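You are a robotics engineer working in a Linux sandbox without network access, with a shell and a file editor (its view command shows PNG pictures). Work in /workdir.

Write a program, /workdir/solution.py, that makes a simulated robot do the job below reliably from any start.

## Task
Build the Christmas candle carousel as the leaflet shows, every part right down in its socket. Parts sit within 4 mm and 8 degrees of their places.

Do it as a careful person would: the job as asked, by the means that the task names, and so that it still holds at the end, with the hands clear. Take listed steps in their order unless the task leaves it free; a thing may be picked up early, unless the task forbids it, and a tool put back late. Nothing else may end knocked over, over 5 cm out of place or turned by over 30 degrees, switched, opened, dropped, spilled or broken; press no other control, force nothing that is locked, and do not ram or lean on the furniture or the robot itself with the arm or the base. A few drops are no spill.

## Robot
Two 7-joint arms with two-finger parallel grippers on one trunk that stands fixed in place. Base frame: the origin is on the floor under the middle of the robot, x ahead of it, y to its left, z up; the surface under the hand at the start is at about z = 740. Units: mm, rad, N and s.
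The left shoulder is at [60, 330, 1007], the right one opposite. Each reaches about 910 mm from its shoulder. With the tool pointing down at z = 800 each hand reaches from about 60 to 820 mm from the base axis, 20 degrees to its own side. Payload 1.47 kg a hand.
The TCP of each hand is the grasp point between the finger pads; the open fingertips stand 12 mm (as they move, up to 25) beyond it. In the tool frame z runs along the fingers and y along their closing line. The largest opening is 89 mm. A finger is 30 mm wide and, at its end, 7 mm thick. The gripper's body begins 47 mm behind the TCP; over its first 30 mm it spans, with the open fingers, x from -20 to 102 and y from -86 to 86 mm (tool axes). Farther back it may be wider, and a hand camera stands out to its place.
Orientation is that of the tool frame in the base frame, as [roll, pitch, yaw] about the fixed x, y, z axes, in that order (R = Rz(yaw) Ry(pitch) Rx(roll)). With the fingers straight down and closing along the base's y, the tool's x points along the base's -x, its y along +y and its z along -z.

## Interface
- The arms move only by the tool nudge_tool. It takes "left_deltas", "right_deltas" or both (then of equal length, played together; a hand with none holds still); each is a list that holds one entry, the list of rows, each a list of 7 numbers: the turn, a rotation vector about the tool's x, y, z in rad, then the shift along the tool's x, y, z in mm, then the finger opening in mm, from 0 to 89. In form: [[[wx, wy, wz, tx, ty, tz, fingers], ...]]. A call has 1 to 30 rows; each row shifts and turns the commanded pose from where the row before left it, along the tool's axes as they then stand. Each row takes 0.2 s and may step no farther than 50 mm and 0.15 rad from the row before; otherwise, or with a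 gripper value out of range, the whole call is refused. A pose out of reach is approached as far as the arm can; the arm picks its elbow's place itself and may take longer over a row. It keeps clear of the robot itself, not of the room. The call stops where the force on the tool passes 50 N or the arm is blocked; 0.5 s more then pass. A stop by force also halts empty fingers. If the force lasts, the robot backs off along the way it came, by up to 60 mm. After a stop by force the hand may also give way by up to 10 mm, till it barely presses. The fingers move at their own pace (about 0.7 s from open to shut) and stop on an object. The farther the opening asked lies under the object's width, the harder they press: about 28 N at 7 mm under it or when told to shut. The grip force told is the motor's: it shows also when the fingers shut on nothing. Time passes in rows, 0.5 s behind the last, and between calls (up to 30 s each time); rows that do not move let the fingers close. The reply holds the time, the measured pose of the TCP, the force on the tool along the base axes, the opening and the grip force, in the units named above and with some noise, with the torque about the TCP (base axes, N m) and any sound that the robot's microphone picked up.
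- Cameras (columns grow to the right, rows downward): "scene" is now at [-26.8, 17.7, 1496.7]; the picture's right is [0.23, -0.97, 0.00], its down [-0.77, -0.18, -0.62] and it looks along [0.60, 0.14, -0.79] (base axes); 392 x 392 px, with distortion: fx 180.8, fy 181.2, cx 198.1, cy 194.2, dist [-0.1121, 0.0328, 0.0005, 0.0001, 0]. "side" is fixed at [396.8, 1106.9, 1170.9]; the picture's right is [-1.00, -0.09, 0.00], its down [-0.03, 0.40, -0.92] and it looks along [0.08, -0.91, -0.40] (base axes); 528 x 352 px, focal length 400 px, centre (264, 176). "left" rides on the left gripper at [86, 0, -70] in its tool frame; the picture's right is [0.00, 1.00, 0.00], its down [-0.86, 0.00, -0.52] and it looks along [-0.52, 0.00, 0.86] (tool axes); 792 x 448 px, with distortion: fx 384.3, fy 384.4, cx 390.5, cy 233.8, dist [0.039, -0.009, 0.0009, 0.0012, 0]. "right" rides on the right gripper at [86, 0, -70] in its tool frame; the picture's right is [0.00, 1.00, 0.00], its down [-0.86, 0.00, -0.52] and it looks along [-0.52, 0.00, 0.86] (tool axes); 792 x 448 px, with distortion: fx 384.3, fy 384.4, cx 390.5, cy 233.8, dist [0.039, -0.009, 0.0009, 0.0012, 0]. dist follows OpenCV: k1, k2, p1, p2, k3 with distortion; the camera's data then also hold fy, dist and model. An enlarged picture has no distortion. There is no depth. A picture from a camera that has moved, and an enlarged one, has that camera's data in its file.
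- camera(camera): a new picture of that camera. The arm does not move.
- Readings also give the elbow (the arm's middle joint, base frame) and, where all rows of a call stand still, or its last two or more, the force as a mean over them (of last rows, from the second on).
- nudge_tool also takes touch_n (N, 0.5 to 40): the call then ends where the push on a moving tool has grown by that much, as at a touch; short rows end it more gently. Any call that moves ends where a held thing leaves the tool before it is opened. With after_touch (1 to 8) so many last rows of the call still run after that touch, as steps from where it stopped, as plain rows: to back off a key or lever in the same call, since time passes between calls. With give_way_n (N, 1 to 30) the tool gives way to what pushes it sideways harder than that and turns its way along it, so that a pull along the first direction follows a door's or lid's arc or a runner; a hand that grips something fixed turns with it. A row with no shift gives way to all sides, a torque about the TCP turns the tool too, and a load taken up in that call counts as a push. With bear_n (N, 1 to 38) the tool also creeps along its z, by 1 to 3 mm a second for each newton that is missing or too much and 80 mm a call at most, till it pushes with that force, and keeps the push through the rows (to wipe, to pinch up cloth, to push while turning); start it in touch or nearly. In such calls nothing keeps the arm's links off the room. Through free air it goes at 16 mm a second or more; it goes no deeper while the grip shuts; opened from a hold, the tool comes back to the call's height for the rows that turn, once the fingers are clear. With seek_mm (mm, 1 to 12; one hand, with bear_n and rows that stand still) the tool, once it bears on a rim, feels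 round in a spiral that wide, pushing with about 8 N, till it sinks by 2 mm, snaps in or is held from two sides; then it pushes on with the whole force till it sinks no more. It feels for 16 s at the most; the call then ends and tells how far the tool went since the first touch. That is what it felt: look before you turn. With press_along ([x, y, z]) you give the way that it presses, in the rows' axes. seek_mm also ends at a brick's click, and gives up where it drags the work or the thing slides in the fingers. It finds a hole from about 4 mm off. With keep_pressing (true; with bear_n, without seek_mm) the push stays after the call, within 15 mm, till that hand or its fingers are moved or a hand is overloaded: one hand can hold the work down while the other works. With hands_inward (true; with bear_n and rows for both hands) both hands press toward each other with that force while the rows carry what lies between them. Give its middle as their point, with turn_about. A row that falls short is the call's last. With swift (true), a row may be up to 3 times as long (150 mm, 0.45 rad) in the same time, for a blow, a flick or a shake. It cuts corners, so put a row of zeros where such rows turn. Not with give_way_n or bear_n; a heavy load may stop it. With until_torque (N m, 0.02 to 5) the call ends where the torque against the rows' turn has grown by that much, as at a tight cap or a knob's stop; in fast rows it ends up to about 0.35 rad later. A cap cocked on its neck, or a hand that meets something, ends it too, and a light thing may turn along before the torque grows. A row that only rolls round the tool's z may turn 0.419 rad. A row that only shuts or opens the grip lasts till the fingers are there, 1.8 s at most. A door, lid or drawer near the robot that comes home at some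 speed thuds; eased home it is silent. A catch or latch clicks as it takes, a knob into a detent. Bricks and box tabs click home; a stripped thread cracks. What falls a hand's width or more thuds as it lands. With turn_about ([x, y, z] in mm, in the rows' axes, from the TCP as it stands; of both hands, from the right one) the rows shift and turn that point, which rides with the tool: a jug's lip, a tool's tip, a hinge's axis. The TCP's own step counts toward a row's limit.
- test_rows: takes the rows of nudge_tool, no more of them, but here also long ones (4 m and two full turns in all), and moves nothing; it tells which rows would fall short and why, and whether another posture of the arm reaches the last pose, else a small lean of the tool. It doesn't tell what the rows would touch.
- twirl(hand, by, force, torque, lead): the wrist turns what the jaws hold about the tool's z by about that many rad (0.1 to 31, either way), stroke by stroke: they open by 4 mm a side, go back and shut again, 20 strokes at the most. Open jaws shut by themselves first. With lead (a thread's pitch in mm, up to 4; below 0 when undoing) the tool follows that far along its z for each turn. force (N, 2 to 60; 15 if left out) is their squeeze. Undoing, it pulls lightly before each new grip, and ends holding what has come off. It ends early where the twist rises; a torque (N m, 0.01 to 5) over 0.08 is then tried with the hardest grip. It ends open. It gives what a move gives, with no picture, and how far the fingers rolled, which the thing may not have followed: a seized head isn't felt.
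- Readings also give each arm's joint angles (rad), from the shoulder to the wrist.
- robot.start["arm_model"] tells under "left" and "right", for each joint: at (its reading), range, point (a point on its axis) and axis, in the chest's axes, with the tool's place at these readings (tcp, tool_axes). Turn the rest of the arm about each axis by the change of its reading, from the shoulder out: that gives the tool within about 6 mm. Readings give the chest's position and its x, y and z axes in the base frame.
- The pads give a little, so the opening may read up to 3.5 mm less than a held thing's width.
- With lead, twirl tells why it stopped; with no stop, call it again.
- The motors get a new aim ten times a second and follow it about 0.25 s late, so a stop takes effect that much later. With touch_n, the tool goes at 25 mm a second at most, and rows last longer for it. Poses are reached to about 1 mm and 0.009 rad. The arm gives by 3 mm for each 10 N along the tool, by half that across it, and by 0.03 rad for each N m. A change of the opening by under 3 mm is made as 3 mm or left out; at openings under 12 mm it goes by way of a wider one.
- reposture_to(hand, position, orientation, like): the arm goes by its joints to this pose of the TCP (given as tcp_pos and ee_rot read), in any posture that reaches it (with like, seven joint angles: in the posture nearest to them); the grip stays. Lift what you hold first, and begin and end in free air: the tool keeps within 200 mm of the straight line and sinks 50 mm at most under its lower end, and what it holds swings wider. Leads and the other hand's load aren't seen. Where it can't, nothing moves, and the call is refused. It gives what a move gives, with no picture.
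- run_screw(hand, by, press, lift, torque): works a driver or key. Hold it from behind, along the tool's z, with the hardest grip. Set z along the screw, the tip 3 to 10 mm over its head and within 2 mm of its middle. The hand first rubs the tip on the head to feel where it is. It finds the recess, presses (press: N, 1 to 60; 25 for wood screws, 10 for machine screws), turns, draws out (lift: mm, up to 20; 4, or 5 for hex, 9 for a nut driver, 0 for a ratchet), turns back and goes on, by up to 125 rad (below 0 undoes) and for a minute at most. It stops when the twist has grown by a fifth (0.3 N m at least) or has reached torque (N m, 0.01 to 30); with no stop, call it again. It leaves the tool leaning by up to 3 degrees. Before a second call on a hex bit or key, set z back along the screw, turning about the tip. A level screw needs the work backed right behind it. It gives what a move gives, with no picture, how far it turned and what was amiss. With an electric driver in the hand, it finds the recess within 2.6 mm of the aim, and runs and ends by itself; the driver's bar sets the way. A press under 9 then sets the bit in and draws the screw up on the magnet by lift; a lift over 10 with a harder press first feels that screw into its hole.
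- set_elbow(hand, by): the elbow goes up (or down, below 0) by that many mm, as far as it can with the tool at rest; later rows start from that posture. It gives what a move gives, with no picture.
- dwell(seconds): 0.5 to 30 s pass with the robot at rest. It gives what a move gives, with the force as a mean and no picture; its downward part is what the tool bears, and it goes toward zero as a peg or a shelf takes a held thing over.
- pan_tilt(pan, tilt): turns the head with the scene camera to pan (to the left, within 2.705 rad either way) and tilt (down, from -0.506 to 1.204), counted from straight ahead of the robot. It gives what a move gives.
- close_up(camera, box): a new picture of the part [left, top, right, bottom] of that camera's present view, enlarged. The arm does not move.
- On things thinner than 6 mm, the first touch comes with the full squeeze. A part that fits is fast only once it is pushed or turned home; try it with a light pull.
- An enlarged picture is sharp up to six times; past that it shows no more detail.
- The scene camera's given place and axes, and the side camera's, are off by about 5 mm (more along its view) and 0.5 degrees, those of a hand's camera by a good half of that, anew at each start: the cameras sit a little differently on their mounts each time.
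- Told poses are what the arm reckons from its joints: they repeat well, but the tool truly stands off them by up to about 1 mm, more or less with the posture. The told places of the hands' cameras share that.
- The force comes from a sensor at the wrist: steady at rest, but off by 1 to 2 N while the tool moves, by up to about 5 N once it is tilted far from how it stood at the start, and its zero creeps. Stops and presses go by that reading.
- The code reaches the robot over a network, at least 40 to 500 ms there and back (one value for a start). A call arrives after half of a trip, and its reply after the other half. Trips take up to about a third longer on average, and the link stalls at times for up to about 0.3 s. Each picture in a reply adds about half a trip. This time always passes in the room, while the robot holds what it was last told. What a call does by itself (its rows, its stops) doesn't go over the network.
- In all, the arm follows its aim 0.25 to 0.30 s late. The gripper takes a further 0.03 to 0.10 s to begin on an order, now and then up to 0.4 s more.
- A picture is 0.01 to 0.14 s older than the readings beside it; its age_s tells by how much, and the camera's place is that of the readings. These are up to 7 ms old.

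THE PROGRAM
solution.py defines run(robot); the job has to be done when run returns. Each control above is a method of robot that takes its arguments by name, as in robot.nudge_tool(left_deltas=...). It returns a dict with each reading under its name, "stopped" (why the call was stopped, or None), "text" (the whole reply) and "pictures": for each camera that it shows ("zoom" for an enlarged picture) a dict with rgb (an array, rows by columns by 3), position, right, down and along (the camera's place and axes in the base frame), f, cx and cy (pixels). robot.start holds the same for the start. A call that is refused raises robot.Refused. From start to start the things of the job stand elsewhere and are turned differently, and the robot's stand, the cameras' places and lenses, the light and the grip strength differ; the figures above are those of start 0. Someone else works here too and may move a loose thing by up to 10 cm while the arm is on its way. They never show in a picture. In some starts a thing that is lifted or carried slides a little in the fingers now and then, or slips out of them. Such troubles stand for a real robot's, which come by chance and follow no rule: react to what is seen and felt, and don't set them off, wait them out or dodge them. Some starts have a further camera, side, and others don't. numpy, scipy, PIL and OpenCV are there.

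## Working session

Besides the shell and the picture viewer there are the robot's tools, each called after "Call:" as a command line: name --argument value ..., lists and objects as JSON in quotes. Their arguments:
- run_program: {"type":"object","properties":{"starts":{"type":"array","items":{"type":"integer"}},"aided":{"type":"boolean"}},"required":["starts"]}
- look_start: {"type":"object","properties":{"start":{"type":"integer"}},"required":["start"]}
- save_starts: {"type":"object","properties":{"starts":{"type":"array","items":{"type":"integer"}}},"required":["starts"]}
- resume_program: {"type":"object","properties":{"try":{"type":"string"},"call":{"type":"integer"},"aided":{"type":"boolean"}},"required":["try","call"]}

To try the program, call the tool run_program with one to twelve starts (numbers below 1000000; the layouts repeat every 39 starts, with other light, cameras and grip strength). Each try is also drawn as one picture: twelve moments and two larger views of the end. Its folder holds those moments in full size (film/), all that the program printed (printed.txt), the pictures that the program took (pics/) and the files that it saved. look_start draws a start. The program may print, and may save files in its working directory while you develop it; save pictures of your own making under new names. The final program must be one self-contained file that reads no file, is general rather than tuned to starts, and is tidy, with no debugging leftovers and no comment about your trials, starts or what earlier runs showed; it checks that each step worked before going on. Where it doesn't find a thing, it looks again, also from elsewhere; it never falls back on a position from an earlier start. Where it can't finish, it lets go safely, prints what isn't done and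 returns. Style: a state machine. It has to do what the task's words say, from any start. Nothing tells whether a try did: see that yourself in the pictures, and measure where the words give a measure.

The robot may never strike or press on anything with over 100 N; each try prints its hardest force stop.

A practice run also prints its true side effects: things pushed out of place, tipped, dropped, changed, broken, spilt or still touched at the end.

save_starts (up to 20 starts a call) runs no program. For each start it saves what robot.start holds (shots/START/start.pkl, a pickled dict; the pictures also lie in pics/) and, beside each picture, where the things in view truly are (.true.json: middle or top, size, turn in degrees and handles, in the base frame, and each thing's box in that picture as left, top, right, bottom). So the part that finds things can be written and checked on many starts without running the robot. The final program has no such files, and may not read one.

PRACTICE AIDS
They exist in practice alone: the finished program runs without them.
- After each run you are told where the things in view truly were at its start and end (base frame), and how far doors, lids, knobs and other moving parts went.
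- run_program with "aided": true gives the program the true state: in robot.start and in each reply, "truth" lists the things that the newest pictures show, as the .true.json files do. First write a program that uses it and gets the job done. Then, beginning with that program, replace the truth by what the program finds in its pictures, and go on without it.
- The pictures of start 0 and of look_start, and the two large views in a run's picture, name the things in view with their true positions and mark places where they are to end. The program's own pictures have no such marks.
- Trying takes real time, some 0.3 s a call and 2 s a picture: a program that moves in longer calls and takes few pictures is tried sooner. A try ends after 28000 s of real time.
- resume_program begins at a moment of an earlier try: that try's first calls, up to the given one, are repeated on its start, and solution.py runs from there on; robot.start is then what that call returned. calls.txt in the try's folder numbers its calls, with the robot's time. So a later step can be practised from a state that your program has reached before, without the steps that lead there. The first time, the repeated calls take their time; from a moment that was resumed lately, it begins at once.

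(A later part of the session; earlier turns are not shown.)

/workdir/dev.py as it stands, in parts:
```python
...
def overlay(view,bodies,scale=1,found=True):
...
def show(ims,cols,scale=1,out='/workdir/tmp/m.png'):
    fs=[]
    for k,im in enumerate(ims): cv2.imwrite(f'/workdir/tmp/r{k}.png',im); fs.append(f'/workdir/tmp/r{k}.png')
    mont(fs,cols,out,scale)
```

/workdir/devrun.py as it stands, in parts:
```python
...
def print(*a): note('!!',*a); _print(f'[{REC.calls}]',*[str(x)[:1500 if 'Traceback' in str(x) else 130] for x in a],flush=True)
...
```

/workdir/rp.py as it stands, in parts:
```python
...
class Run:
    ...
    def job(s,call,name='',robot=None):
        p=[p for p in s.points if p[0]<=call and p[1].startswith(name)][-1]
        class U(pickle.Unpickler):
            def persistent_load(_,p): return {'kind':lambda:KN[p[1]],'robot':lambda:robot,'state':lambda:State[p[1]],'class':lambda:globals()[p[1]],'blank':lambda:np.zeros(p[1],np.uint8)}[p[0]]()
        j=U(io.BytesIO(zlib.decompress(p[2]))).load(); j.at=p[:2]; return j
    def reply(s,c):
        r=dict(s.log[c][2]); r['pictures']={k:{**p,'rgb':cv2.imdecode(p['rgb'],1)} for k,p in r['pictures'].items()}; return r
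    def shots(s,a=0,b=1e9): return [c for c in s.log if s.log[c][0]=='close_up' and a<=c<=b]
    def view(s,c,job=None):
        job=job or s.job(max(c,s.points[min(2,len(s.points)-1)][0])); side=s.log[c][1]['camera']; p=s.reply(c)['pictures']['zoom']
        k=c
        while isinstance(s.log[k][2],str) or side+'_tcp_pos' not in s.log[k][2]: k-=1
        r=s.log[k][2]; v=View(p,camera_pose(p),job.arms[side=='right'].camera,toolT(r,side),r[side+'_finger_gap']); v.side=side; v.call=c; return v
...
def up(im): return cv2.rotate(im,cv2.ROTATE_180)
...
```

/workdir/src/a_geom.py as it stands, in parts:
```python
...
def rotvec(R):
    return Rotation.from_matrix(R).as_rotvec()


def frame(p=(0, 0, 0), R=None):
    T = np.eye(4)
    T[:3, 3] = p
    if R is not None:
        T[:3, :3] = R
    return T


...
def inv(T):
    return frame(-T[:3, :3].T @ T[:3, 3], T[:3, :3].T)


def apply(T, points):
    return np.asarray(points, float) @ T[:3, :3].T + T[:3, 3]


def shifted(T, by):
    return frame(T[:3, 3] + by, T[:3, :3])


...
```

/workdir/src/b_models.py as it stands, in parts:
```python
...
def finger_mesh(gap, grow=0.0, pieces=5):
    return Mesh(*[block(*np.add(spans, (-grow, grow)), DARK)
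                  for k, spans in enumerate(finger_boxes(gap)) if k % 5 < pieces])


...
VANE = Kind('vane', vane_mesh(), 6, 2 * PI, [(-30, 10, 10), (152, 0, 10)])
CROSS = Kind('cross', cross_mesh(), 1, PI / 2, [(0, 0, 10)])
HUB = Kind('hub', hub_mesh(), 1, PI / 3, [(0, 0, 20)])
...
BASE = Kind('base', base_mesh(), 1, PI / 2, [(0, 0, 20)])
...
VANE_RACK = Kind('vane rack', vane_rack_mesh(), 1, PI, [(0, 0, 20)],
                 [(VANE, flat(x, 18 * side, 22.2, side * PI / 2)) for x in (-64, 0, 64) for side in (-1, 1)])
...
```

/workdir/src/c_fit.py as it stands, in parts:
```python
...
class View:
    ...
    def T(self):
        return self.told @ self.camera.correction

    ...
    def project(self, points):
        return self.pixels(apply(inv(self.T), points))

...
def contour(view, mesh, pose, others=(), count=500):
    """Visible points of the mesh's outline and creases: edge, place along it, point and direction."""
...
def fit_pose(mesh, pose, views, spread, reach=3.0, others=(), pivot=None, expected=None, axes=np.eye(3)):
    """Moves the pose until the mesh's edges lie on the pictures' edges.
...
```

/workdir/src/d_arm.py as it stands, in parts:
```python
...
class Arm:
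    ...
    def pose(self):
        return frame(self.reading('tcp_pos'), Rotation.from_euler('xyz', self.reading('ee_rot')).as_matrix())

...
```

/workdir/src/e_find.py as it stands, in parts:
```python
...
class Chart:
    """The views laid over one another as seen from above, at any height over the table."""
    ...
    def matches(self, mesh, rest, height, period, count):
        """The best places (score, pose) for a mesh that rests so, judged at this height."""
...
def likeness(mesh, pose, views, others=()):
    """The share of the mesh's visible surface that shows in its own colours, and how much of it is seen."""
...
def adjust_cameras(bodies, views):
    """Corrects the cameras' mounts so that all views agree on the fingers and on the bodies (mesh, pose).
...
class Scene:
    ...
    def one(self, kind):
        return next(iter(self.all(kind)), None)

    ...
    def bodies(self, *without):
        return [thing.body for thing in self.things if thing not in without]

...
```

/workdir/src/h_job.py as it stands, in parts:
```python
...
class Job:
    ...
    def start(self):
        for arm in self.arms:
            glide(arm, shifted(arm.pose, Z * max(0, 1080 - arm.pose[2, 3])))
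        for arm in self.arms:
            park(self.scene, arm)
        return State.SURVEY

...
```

View /workdir/tmp/m.png

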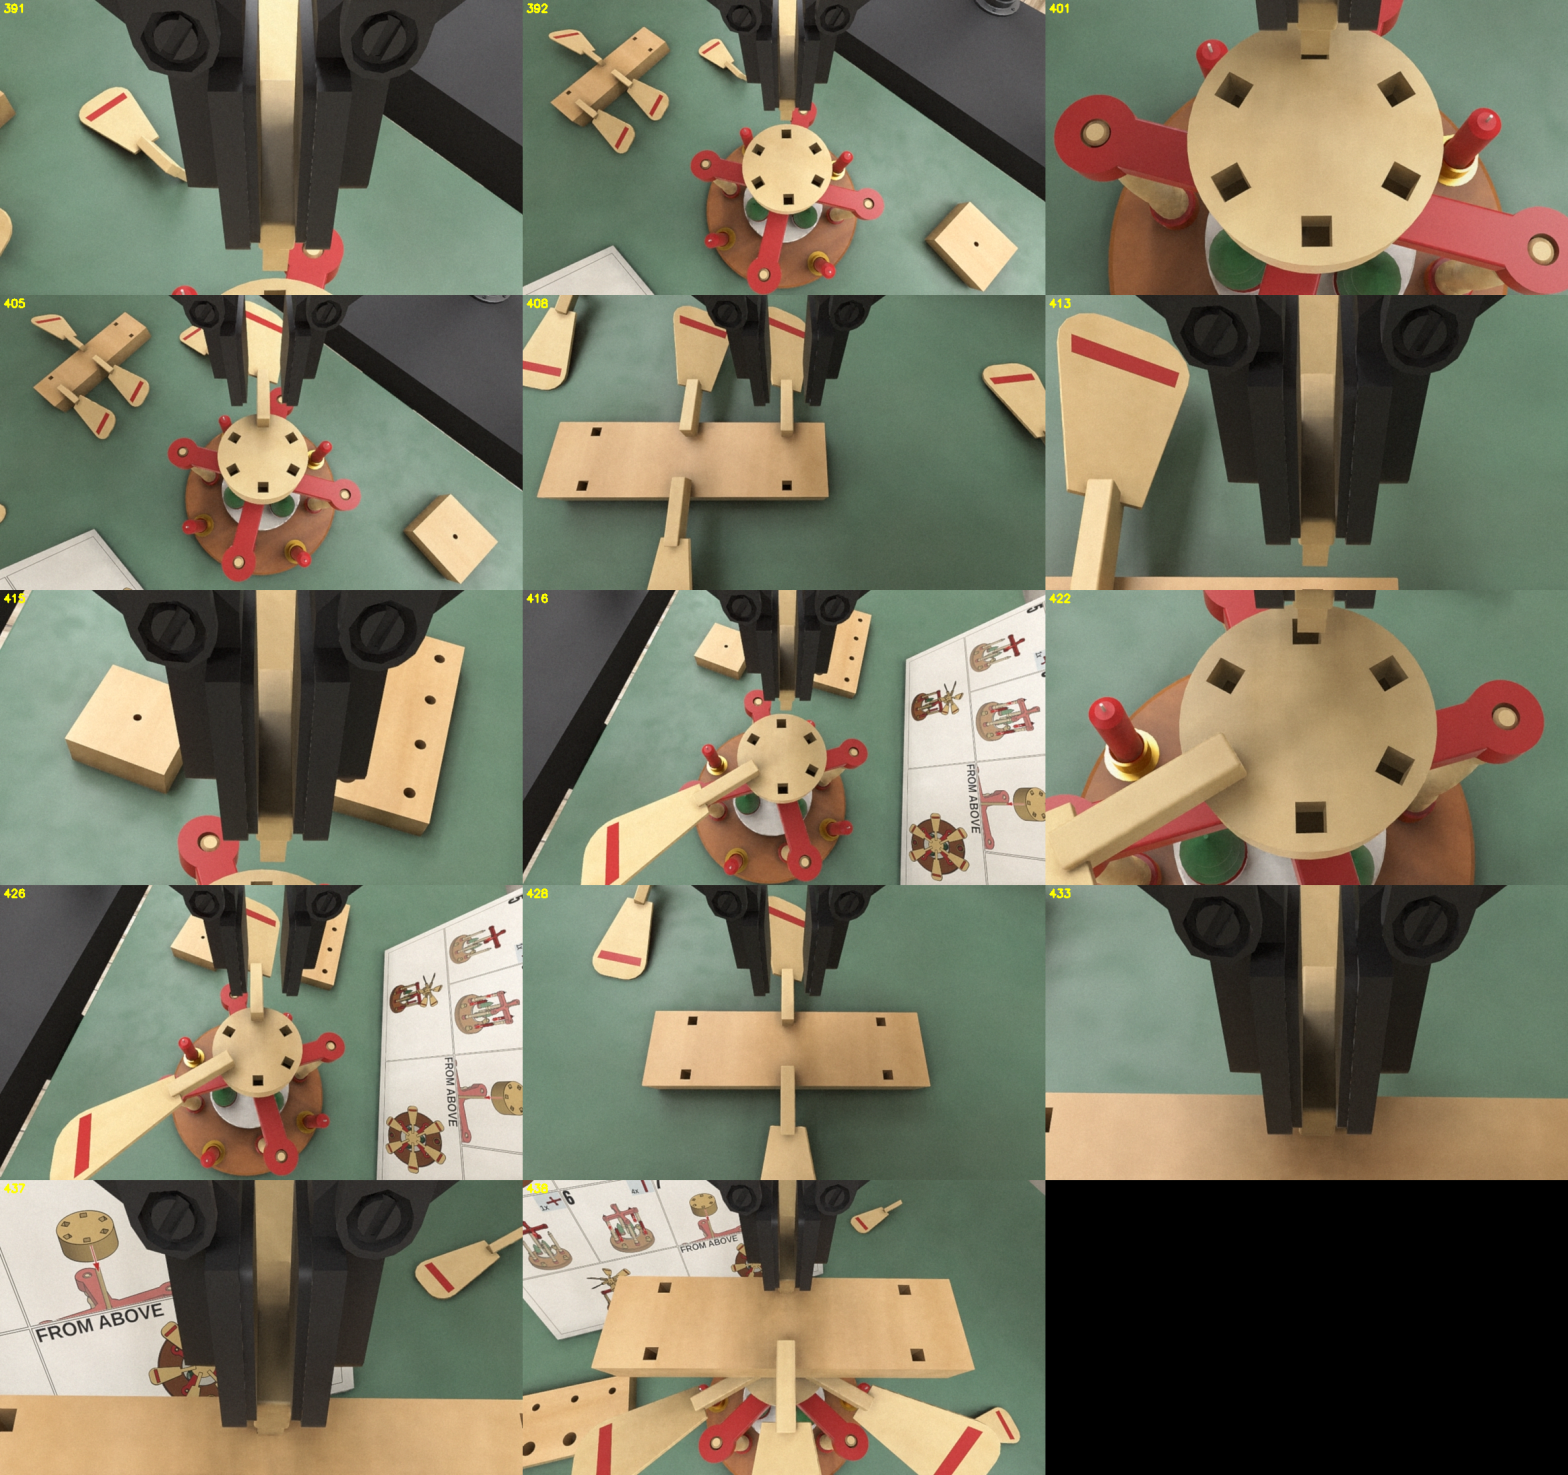

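```bash
cd /workdir && cat > t22.py <<'E'
from rp import *
R=Run('017_start31','018_start31','020_start31','021_start31','022_start31')
ims=[]
for c,jc,n in ((389,389,'CARRY'),(391,402,'RELEASE'),(413,413,'CARRY'),(415,423,'RELEASE'),(422,423,'RELEASE')):
    j=R.job(jc,n); arm=j.arms[1]; v=R.view(c); T=v.tool@arm.hold
    print(c,arm.hold[:3,3],arm.hold[1,:3]*57.3,apply(arm.hold,(0,0,-13.5)),v.gap)
    vv=copy.copy(v); im=overlay(v,[(VANE.mesh,T)]+[j.scene.one(HUB).body]*(c==422),2)
    vv.screens=[]; vv.rgb=cv2.resize(im,None,fx=1,fy=1)[...,::-1]
    m=finger_mesh(v.gap,pieces=3); v.screens=[]
    _,_,p,d=contour(v,m,v.tool,[],count=300)
    for u in v.project(apply(v.tool,p)):
        x,y=np.round((u+.5)*2-.5).astype(int); im[y,x]=(0,255,255)
    u=int(v.project(T[:3,3])[0]*2); ims.append(up(im[:,u-150:u+150]))
print(arm.camera.correction)
show(ims,5,1)
E
python t22.py
```

```text
389 [ 3.95 -0.72 33.86] [ 1.57 57.26 -1.27] [ 1.57 -0.42 47.15] 8.0
391 [ 1.91  0.55 34.54] [ 0.17 57.3  -0.38] [-0.88  0.64 47.75] 8.0
413 [ 3.8  -0.7  33.74] [ 1.16 57.28 -0.96] [ 1.29 -0.47 47.  ] 8.0
415 [ 4.37 -0.86 34.02] [ 1.59 57.26 -1.51] [ 1.69 -0.51 47.24] 8.0
422 [ 4.37 -0.86 34.02] [ 1.59 57.26 -1.51] [ 1.69 -0.51 47.24] 8.0
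[[ 1.   -0.   -0.01  0.33]
 [ 0.    1.   -0.   -0.85]
 [ 0.01  0.    1.    0.85]
 [ 0.    0.    0.    1.  ]]
```

View /workdir/tmp/m.png

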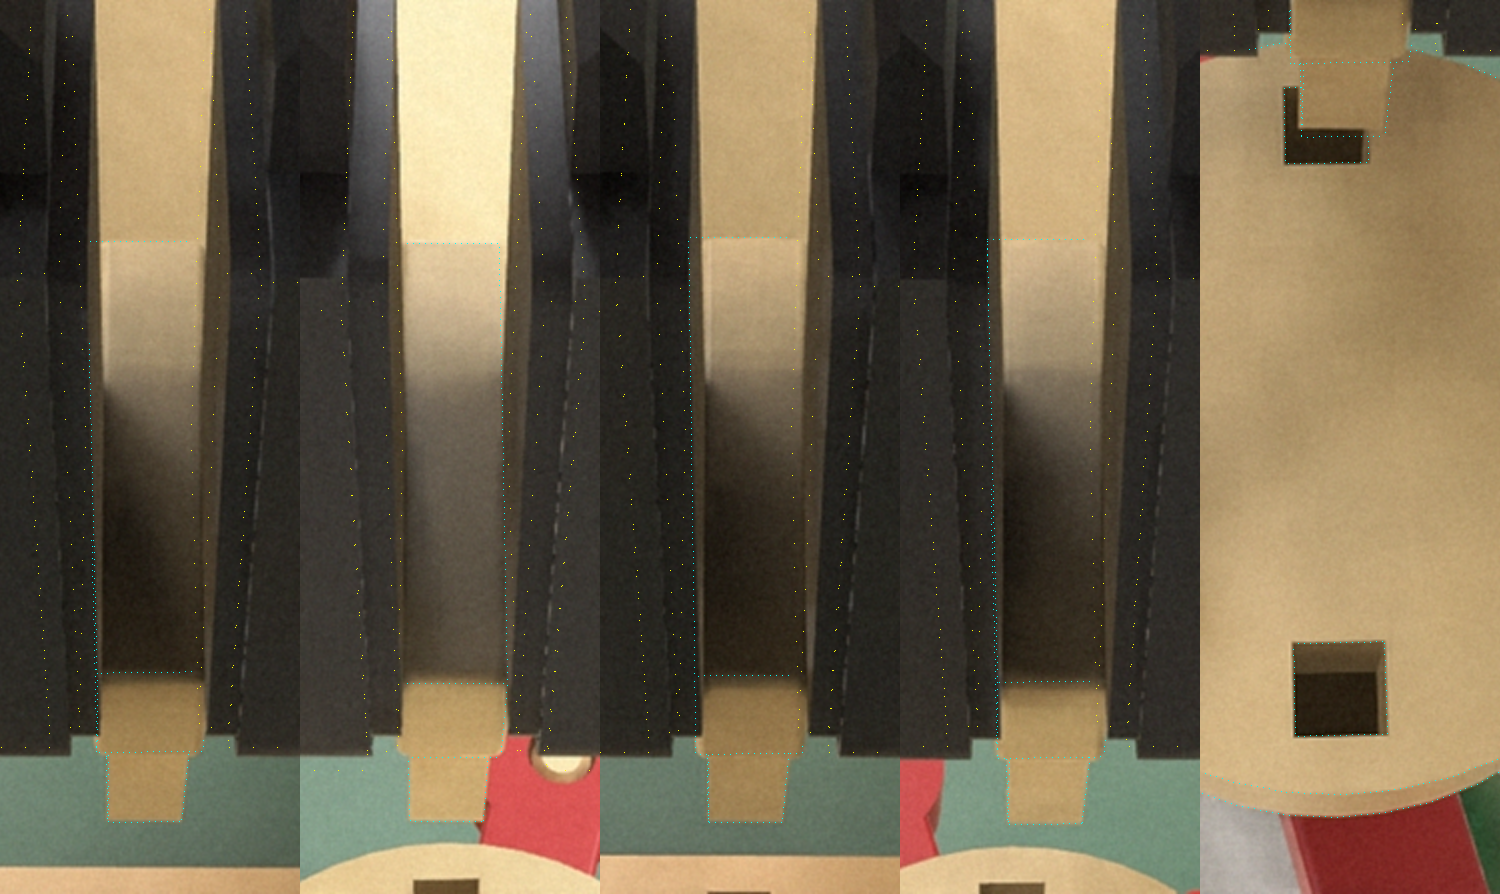

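```bash
cd /workdir && cat > t23.py <<'E'
from rp import *
R=Run('017_start31','018_start31','020_start31','021_start31','022_start31')
j=R.job(423,'RELEASE'); out=[]
for c in R.shots(30):
    v=R.view(c,j); arm=j.arms[v.side=='right']
    e=inv(v.tool)@v.told@inv(arm.told_mount); out.append(np.r_[v.side=='right',e[:3,3],rotvec(e[:3,:3])*1000])
    if c>388: print(c,out[-1])
out=np.array(out)
for s in (0,1): print(out[out[:,0]==s].mean(0),out[out[:,0]==s].std(0))
p=R.reply(422)['pictures']['zoom']; print({k:v for k,v in p.items() if k!='rgb'}, R.log[422][1]); print(R.reply(422)['text'])
p=R.reply(415)['pictures']['zoom']; print({k:v for k,v in p.items() if k!='rgb'}, R.log[415][1])
print({k:v for k,v in R.start['pictures']['right'].items() if k!='rgb'})
E
python t23.py
```

```text
389 [1.   1.82 0.69 0.11 1.34 0.32 1.39]
391 [ 1.    0.13  1.8  -0.21  0.38  0.46  0.48]
392 [ 1.    0.11  1.88 -0.25  0.6   0.01  1.01]
401 [ 1.    0.4   2.12  0.14 -0.02  1.77 -0.5 ]
405 [ 1.    0.32  2.23 -0.2   1.33 -0.23  0.63]
408 [ 1.    1.42  0.7   0.2  -0.84 -0.23  1.15]
413 [1.   1.35 0.54 0.27 1.14 0.99 0.39]
415 [ 1.    1.94  0.47  0.39 -0.45  0.66  0.38]
416 [ 1.    1.76  0.56  0.16 -0.72  0.77  0.01]
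422 [ 1.    1.56  0.74 -0.01  0.94 -0.08  0.36]
426 [ 1.    1.71  0.96 -0.14  0.97  0.72 -0.02]
428 [ 1.    1.57  0.5   0.47 -1.29  1.14  2.14]
433 [ 1.    1.64  0.31  0.01  0.72 -0.04 -0.11]
437 [ 1.   -0.28  0.03  0.16 -1.35  0.55  0.19]
438 [ 1.   -0.24  0.14  0.17 -1.48  0.69  0.17]
[ 0.    0.38 -0.11 -0.09  1.29  0.37  0.32] [0.   0.27 0.27 0.21 0.52 0.69 0.59]
[ 1.    0.61  1.24 -0.03  0.39  0.44  0.52] [0.   0.82 0.8  0.38 0.75 0.84 0.67]
{'position': array([ 464.7,  -94.5, 1085.2]), 'right': array([-0.98, -0.2 , -0.09]), 'down': array([-0.22,  0.9 ,  0.37]), 'along': array([ 0.01,  0.38, -0.93]), 'f': 979.1, 'cx': 386.5, 'cy': 304.1, 'age_s': 0.119} {'camera': 'right', 'box': [239, 114, 550, 290]}
2.55 times; it has an f, cx and cy of its own
{'position': array([ 465. ,  -98.2, 1105.6]), 'right': array([-0.98, -0.2 , -0.09]), 'down': array([-0.22,  0.9 ,  0.38]), 'along': array([ 0.01,  0.39, -0.92]), 'f': 874.1, 'cx': 376.5, 'cy': -35.2, 'age_s': 0.108} {'camera': 'right', 'box': [224, 250, 575, 448]}
{'position': array([ 299.1, -257.9, 1156.4]), 'right': array([0., 1., 0.]), 'down': array([ 0.86, -0.  ,  0.52]), 'along': array([ 0.52,  0.  , -0.86]), 'f': 384.3, 'cx': 390.5, 'cy': 233.8, 'fy': 384.4, 'dist': array([ 0.04, -0.01,  0.  ,  0.  ,  0.  ]), 'model': 'radial', 'age_s': 0.121}
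```

```bash
cd /workdir && cat > t23.py <<'E'
from rp import *
import sys
for names in (('017_start31','018_start31','020_start31','021_start31','022_start31'),('017_start9',),('017_start0',)):
  R=Run(*names); j=R.job(1e9)
  for s in ('left','right'):
    arm=j.arms[s=='right']; A=[];b=[];ro=[]
    for c in R.shots():
        if R.log[c][1]['camera']!=s: continue
        v=R.view(c,j); d=v.told[:3,3]-v.tool[:3,3]
        A.append(np.c_[np.eye(3),v.tool[:3,:3]]); b.append(d); ro.append(rotvec(v.tool[:3,:3].T@v.told[:3,:3]@arm.told_mount[:3,:3].T))
    A=np.vstack(A);b=np.concatenate(b); x=np.linalg.lstsq(A,b,rcond=None)[0]
    print(names[0],s,len(ro),'world',x[:3],'tool',x[3:],'res',(A@x-b).reshape(-1,3).std(0),'rot sd mrad',np.std(ro,0)*1e3)
print(R.start['pictures']['left']['right'].tolist(), R.start['left_ee_rot'], R.start['left_tcp_pos'])
E
python t23.py
```

```text
017_start31 left 54 world [0.24 0.13 0.39] tool [ 86.27  -0.02 -69.95] res [0.23 0.19 0.33] rot sd mrad [0.56 1.1  0.63]
017_start31 right 60 world [ 0.5  -1.07  0.59] tool [ 86.24   0.03 -69.88] res [0.23 0.2  0.41] rot sd mrad [0.75 0.85 0.67]
017_start9 left 15 world [0.03 0.34 0.33] tool [ 86.25   0.09 -70.03] res [0.17 0.18 0.33] rot sd mrad [0.9  0.94 0.54]
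017_start9 right 5 world [ 0.95 -0.15  0.3 ] tool [ 86.32  -0.09 -70.37] res [0.27 0.32 0.19] rot sd mrad [2.17 0.95 0.88]
017_start0 left 6 world [0.16 0.25 0.9 ] tool [ 86.03   0.22 -69.84] res [0.21 0.1  0.37] rot sd mrad [2.02 1.62 1.01]
017_start0 right 5 world [ 1.71 -0.33  1.38] tool [ 85.9   -0.13 -69.39] res [0.09 0.18 0.21] rot sd mrad [1.77 1.17 0.7 ]
[-0.0013, 1.0, -0.0013] [3.141, 0.0, 3.142] [445.8, 355.7, 1004.1]
```

```bash
cd /workdir && cat > t24.py <<'E'
from rp import *
R=Run('017_start31','018_start31','020_start31','021_start31','022_start31'); jl=R.job(1e9)
MOUNT=frame((86.2,0,-69.9),jl.arms[0].told_mount[:3,:3]); print(jl.arms[0].told_mount.round(4),jl.arms[1].told_mount.round(4))
OFF={'left':np.array([0.24,0.13,0.39]),'right':np.array([0.5,-1.07,0.59])}
def view(c,var):
    v=R.view(c,jl); arm=jl.arms[v.side=='right']; M=frame((86.2,0,-69.9),arm.told_mount[:3,:3])
    if var==1: v.told=v.tool@M
    if var==2: v.told=shifted(v.told,-OFF[v.side]); v.tool=v.told@inv(M); v.screens=[(v.screens[0][0],v.tool)]
    return v
for var in (0,1,2):
    for a in jl.arms: a.camera.correction=np.eye(4)
    views=[view(c,var) for c in R.shots()[:10]]; chart=Chart(views)
    lm=[(k.mesh,chart.matches(k.mesh,*k.rests[0],k.period,1)[0][1]) for k in (BASE,CROSS,HUB,VANE_RACK)]
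    adjust_cameras(lm,views); print(var,[np.r_[a.camera.correction[:3,3],rotvec(a.camera.correction[:3,:3])*1e3] for a in jl.arms])
    out=[]
    for c in R.shots(30,355)[::2]:
        j=R.job(c); b=j.scene.one(BASE); v=view(c,var)
        if likeness(*b.body,[v],[])[1]>0.12:
            f=fit_pose(*b.body,[v],(0.005,0.005,0.2,8,8,3),4,j.scene.bodies(b,*[a.held for a in j.arms]))
            if f.share>0.75 and f.points>250: out.append(np.r_[v.side=='right',f.pose[:3,3]])
    out=np.array(out)
    for s in (0,1): o=out[out[:,0]==s,1:]; print('  ',len(o),o.mean(0),o.std(0))
E
time python t24.py
```

```text
[[  0.    -0.86  -0.52  86.  ]
 [  1.    -0.     0.    -0.09]
 [ -0.    -0.52   0.86 -70.2 ]
 [  0.     0.     0.     1.  ]] [[  0.    -0.86  -0.52  85.8 ]
 [  1.     0.     0.    -1.02]
 [ -0.    -0.52   0.86 -70.4 ]
 [  0.     0.     0.     1.  ]]
0 [array([ 0.77, -1.47,  4.37, -0.69, -1.76,  2.13]), array([ 0.33, -0.85,  0.85,  3.45, -6.03,  1.52])]
   13 [468.02 -47.23 739.55] [0.37 0.65 0.17]
   11 [468.21 -48.23 740.15] [0.85 0.63 0.27]
1 [array([ 0.77, -1.68,  3.82, -0.34, -4.05,  1.05]), array([ 1.09, -1.15,  1.06,  3.59, -7.67,  1.37])]
   13 [467.88 -47.17 739.44] [0.18 0.29 0.16]
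   11 [467.82 -47.31 739.19] [0.71 0.65 0.18]
2 [array([ 0.65, -1.71,  3.7 , -1.19, -2.3 ,  2.61]), array([ 1.03, -1.19,  1.09,  2.75, -7.08,  1.48])]
   14 [467.9  -47.07 739.61] [0.17 0.25 0.18]
   11 [467.8  -47.2  739.26] [0.74 0.65 0.27]
real	0m35.751s
user	0m33.736s
sys	0m2.252s
```

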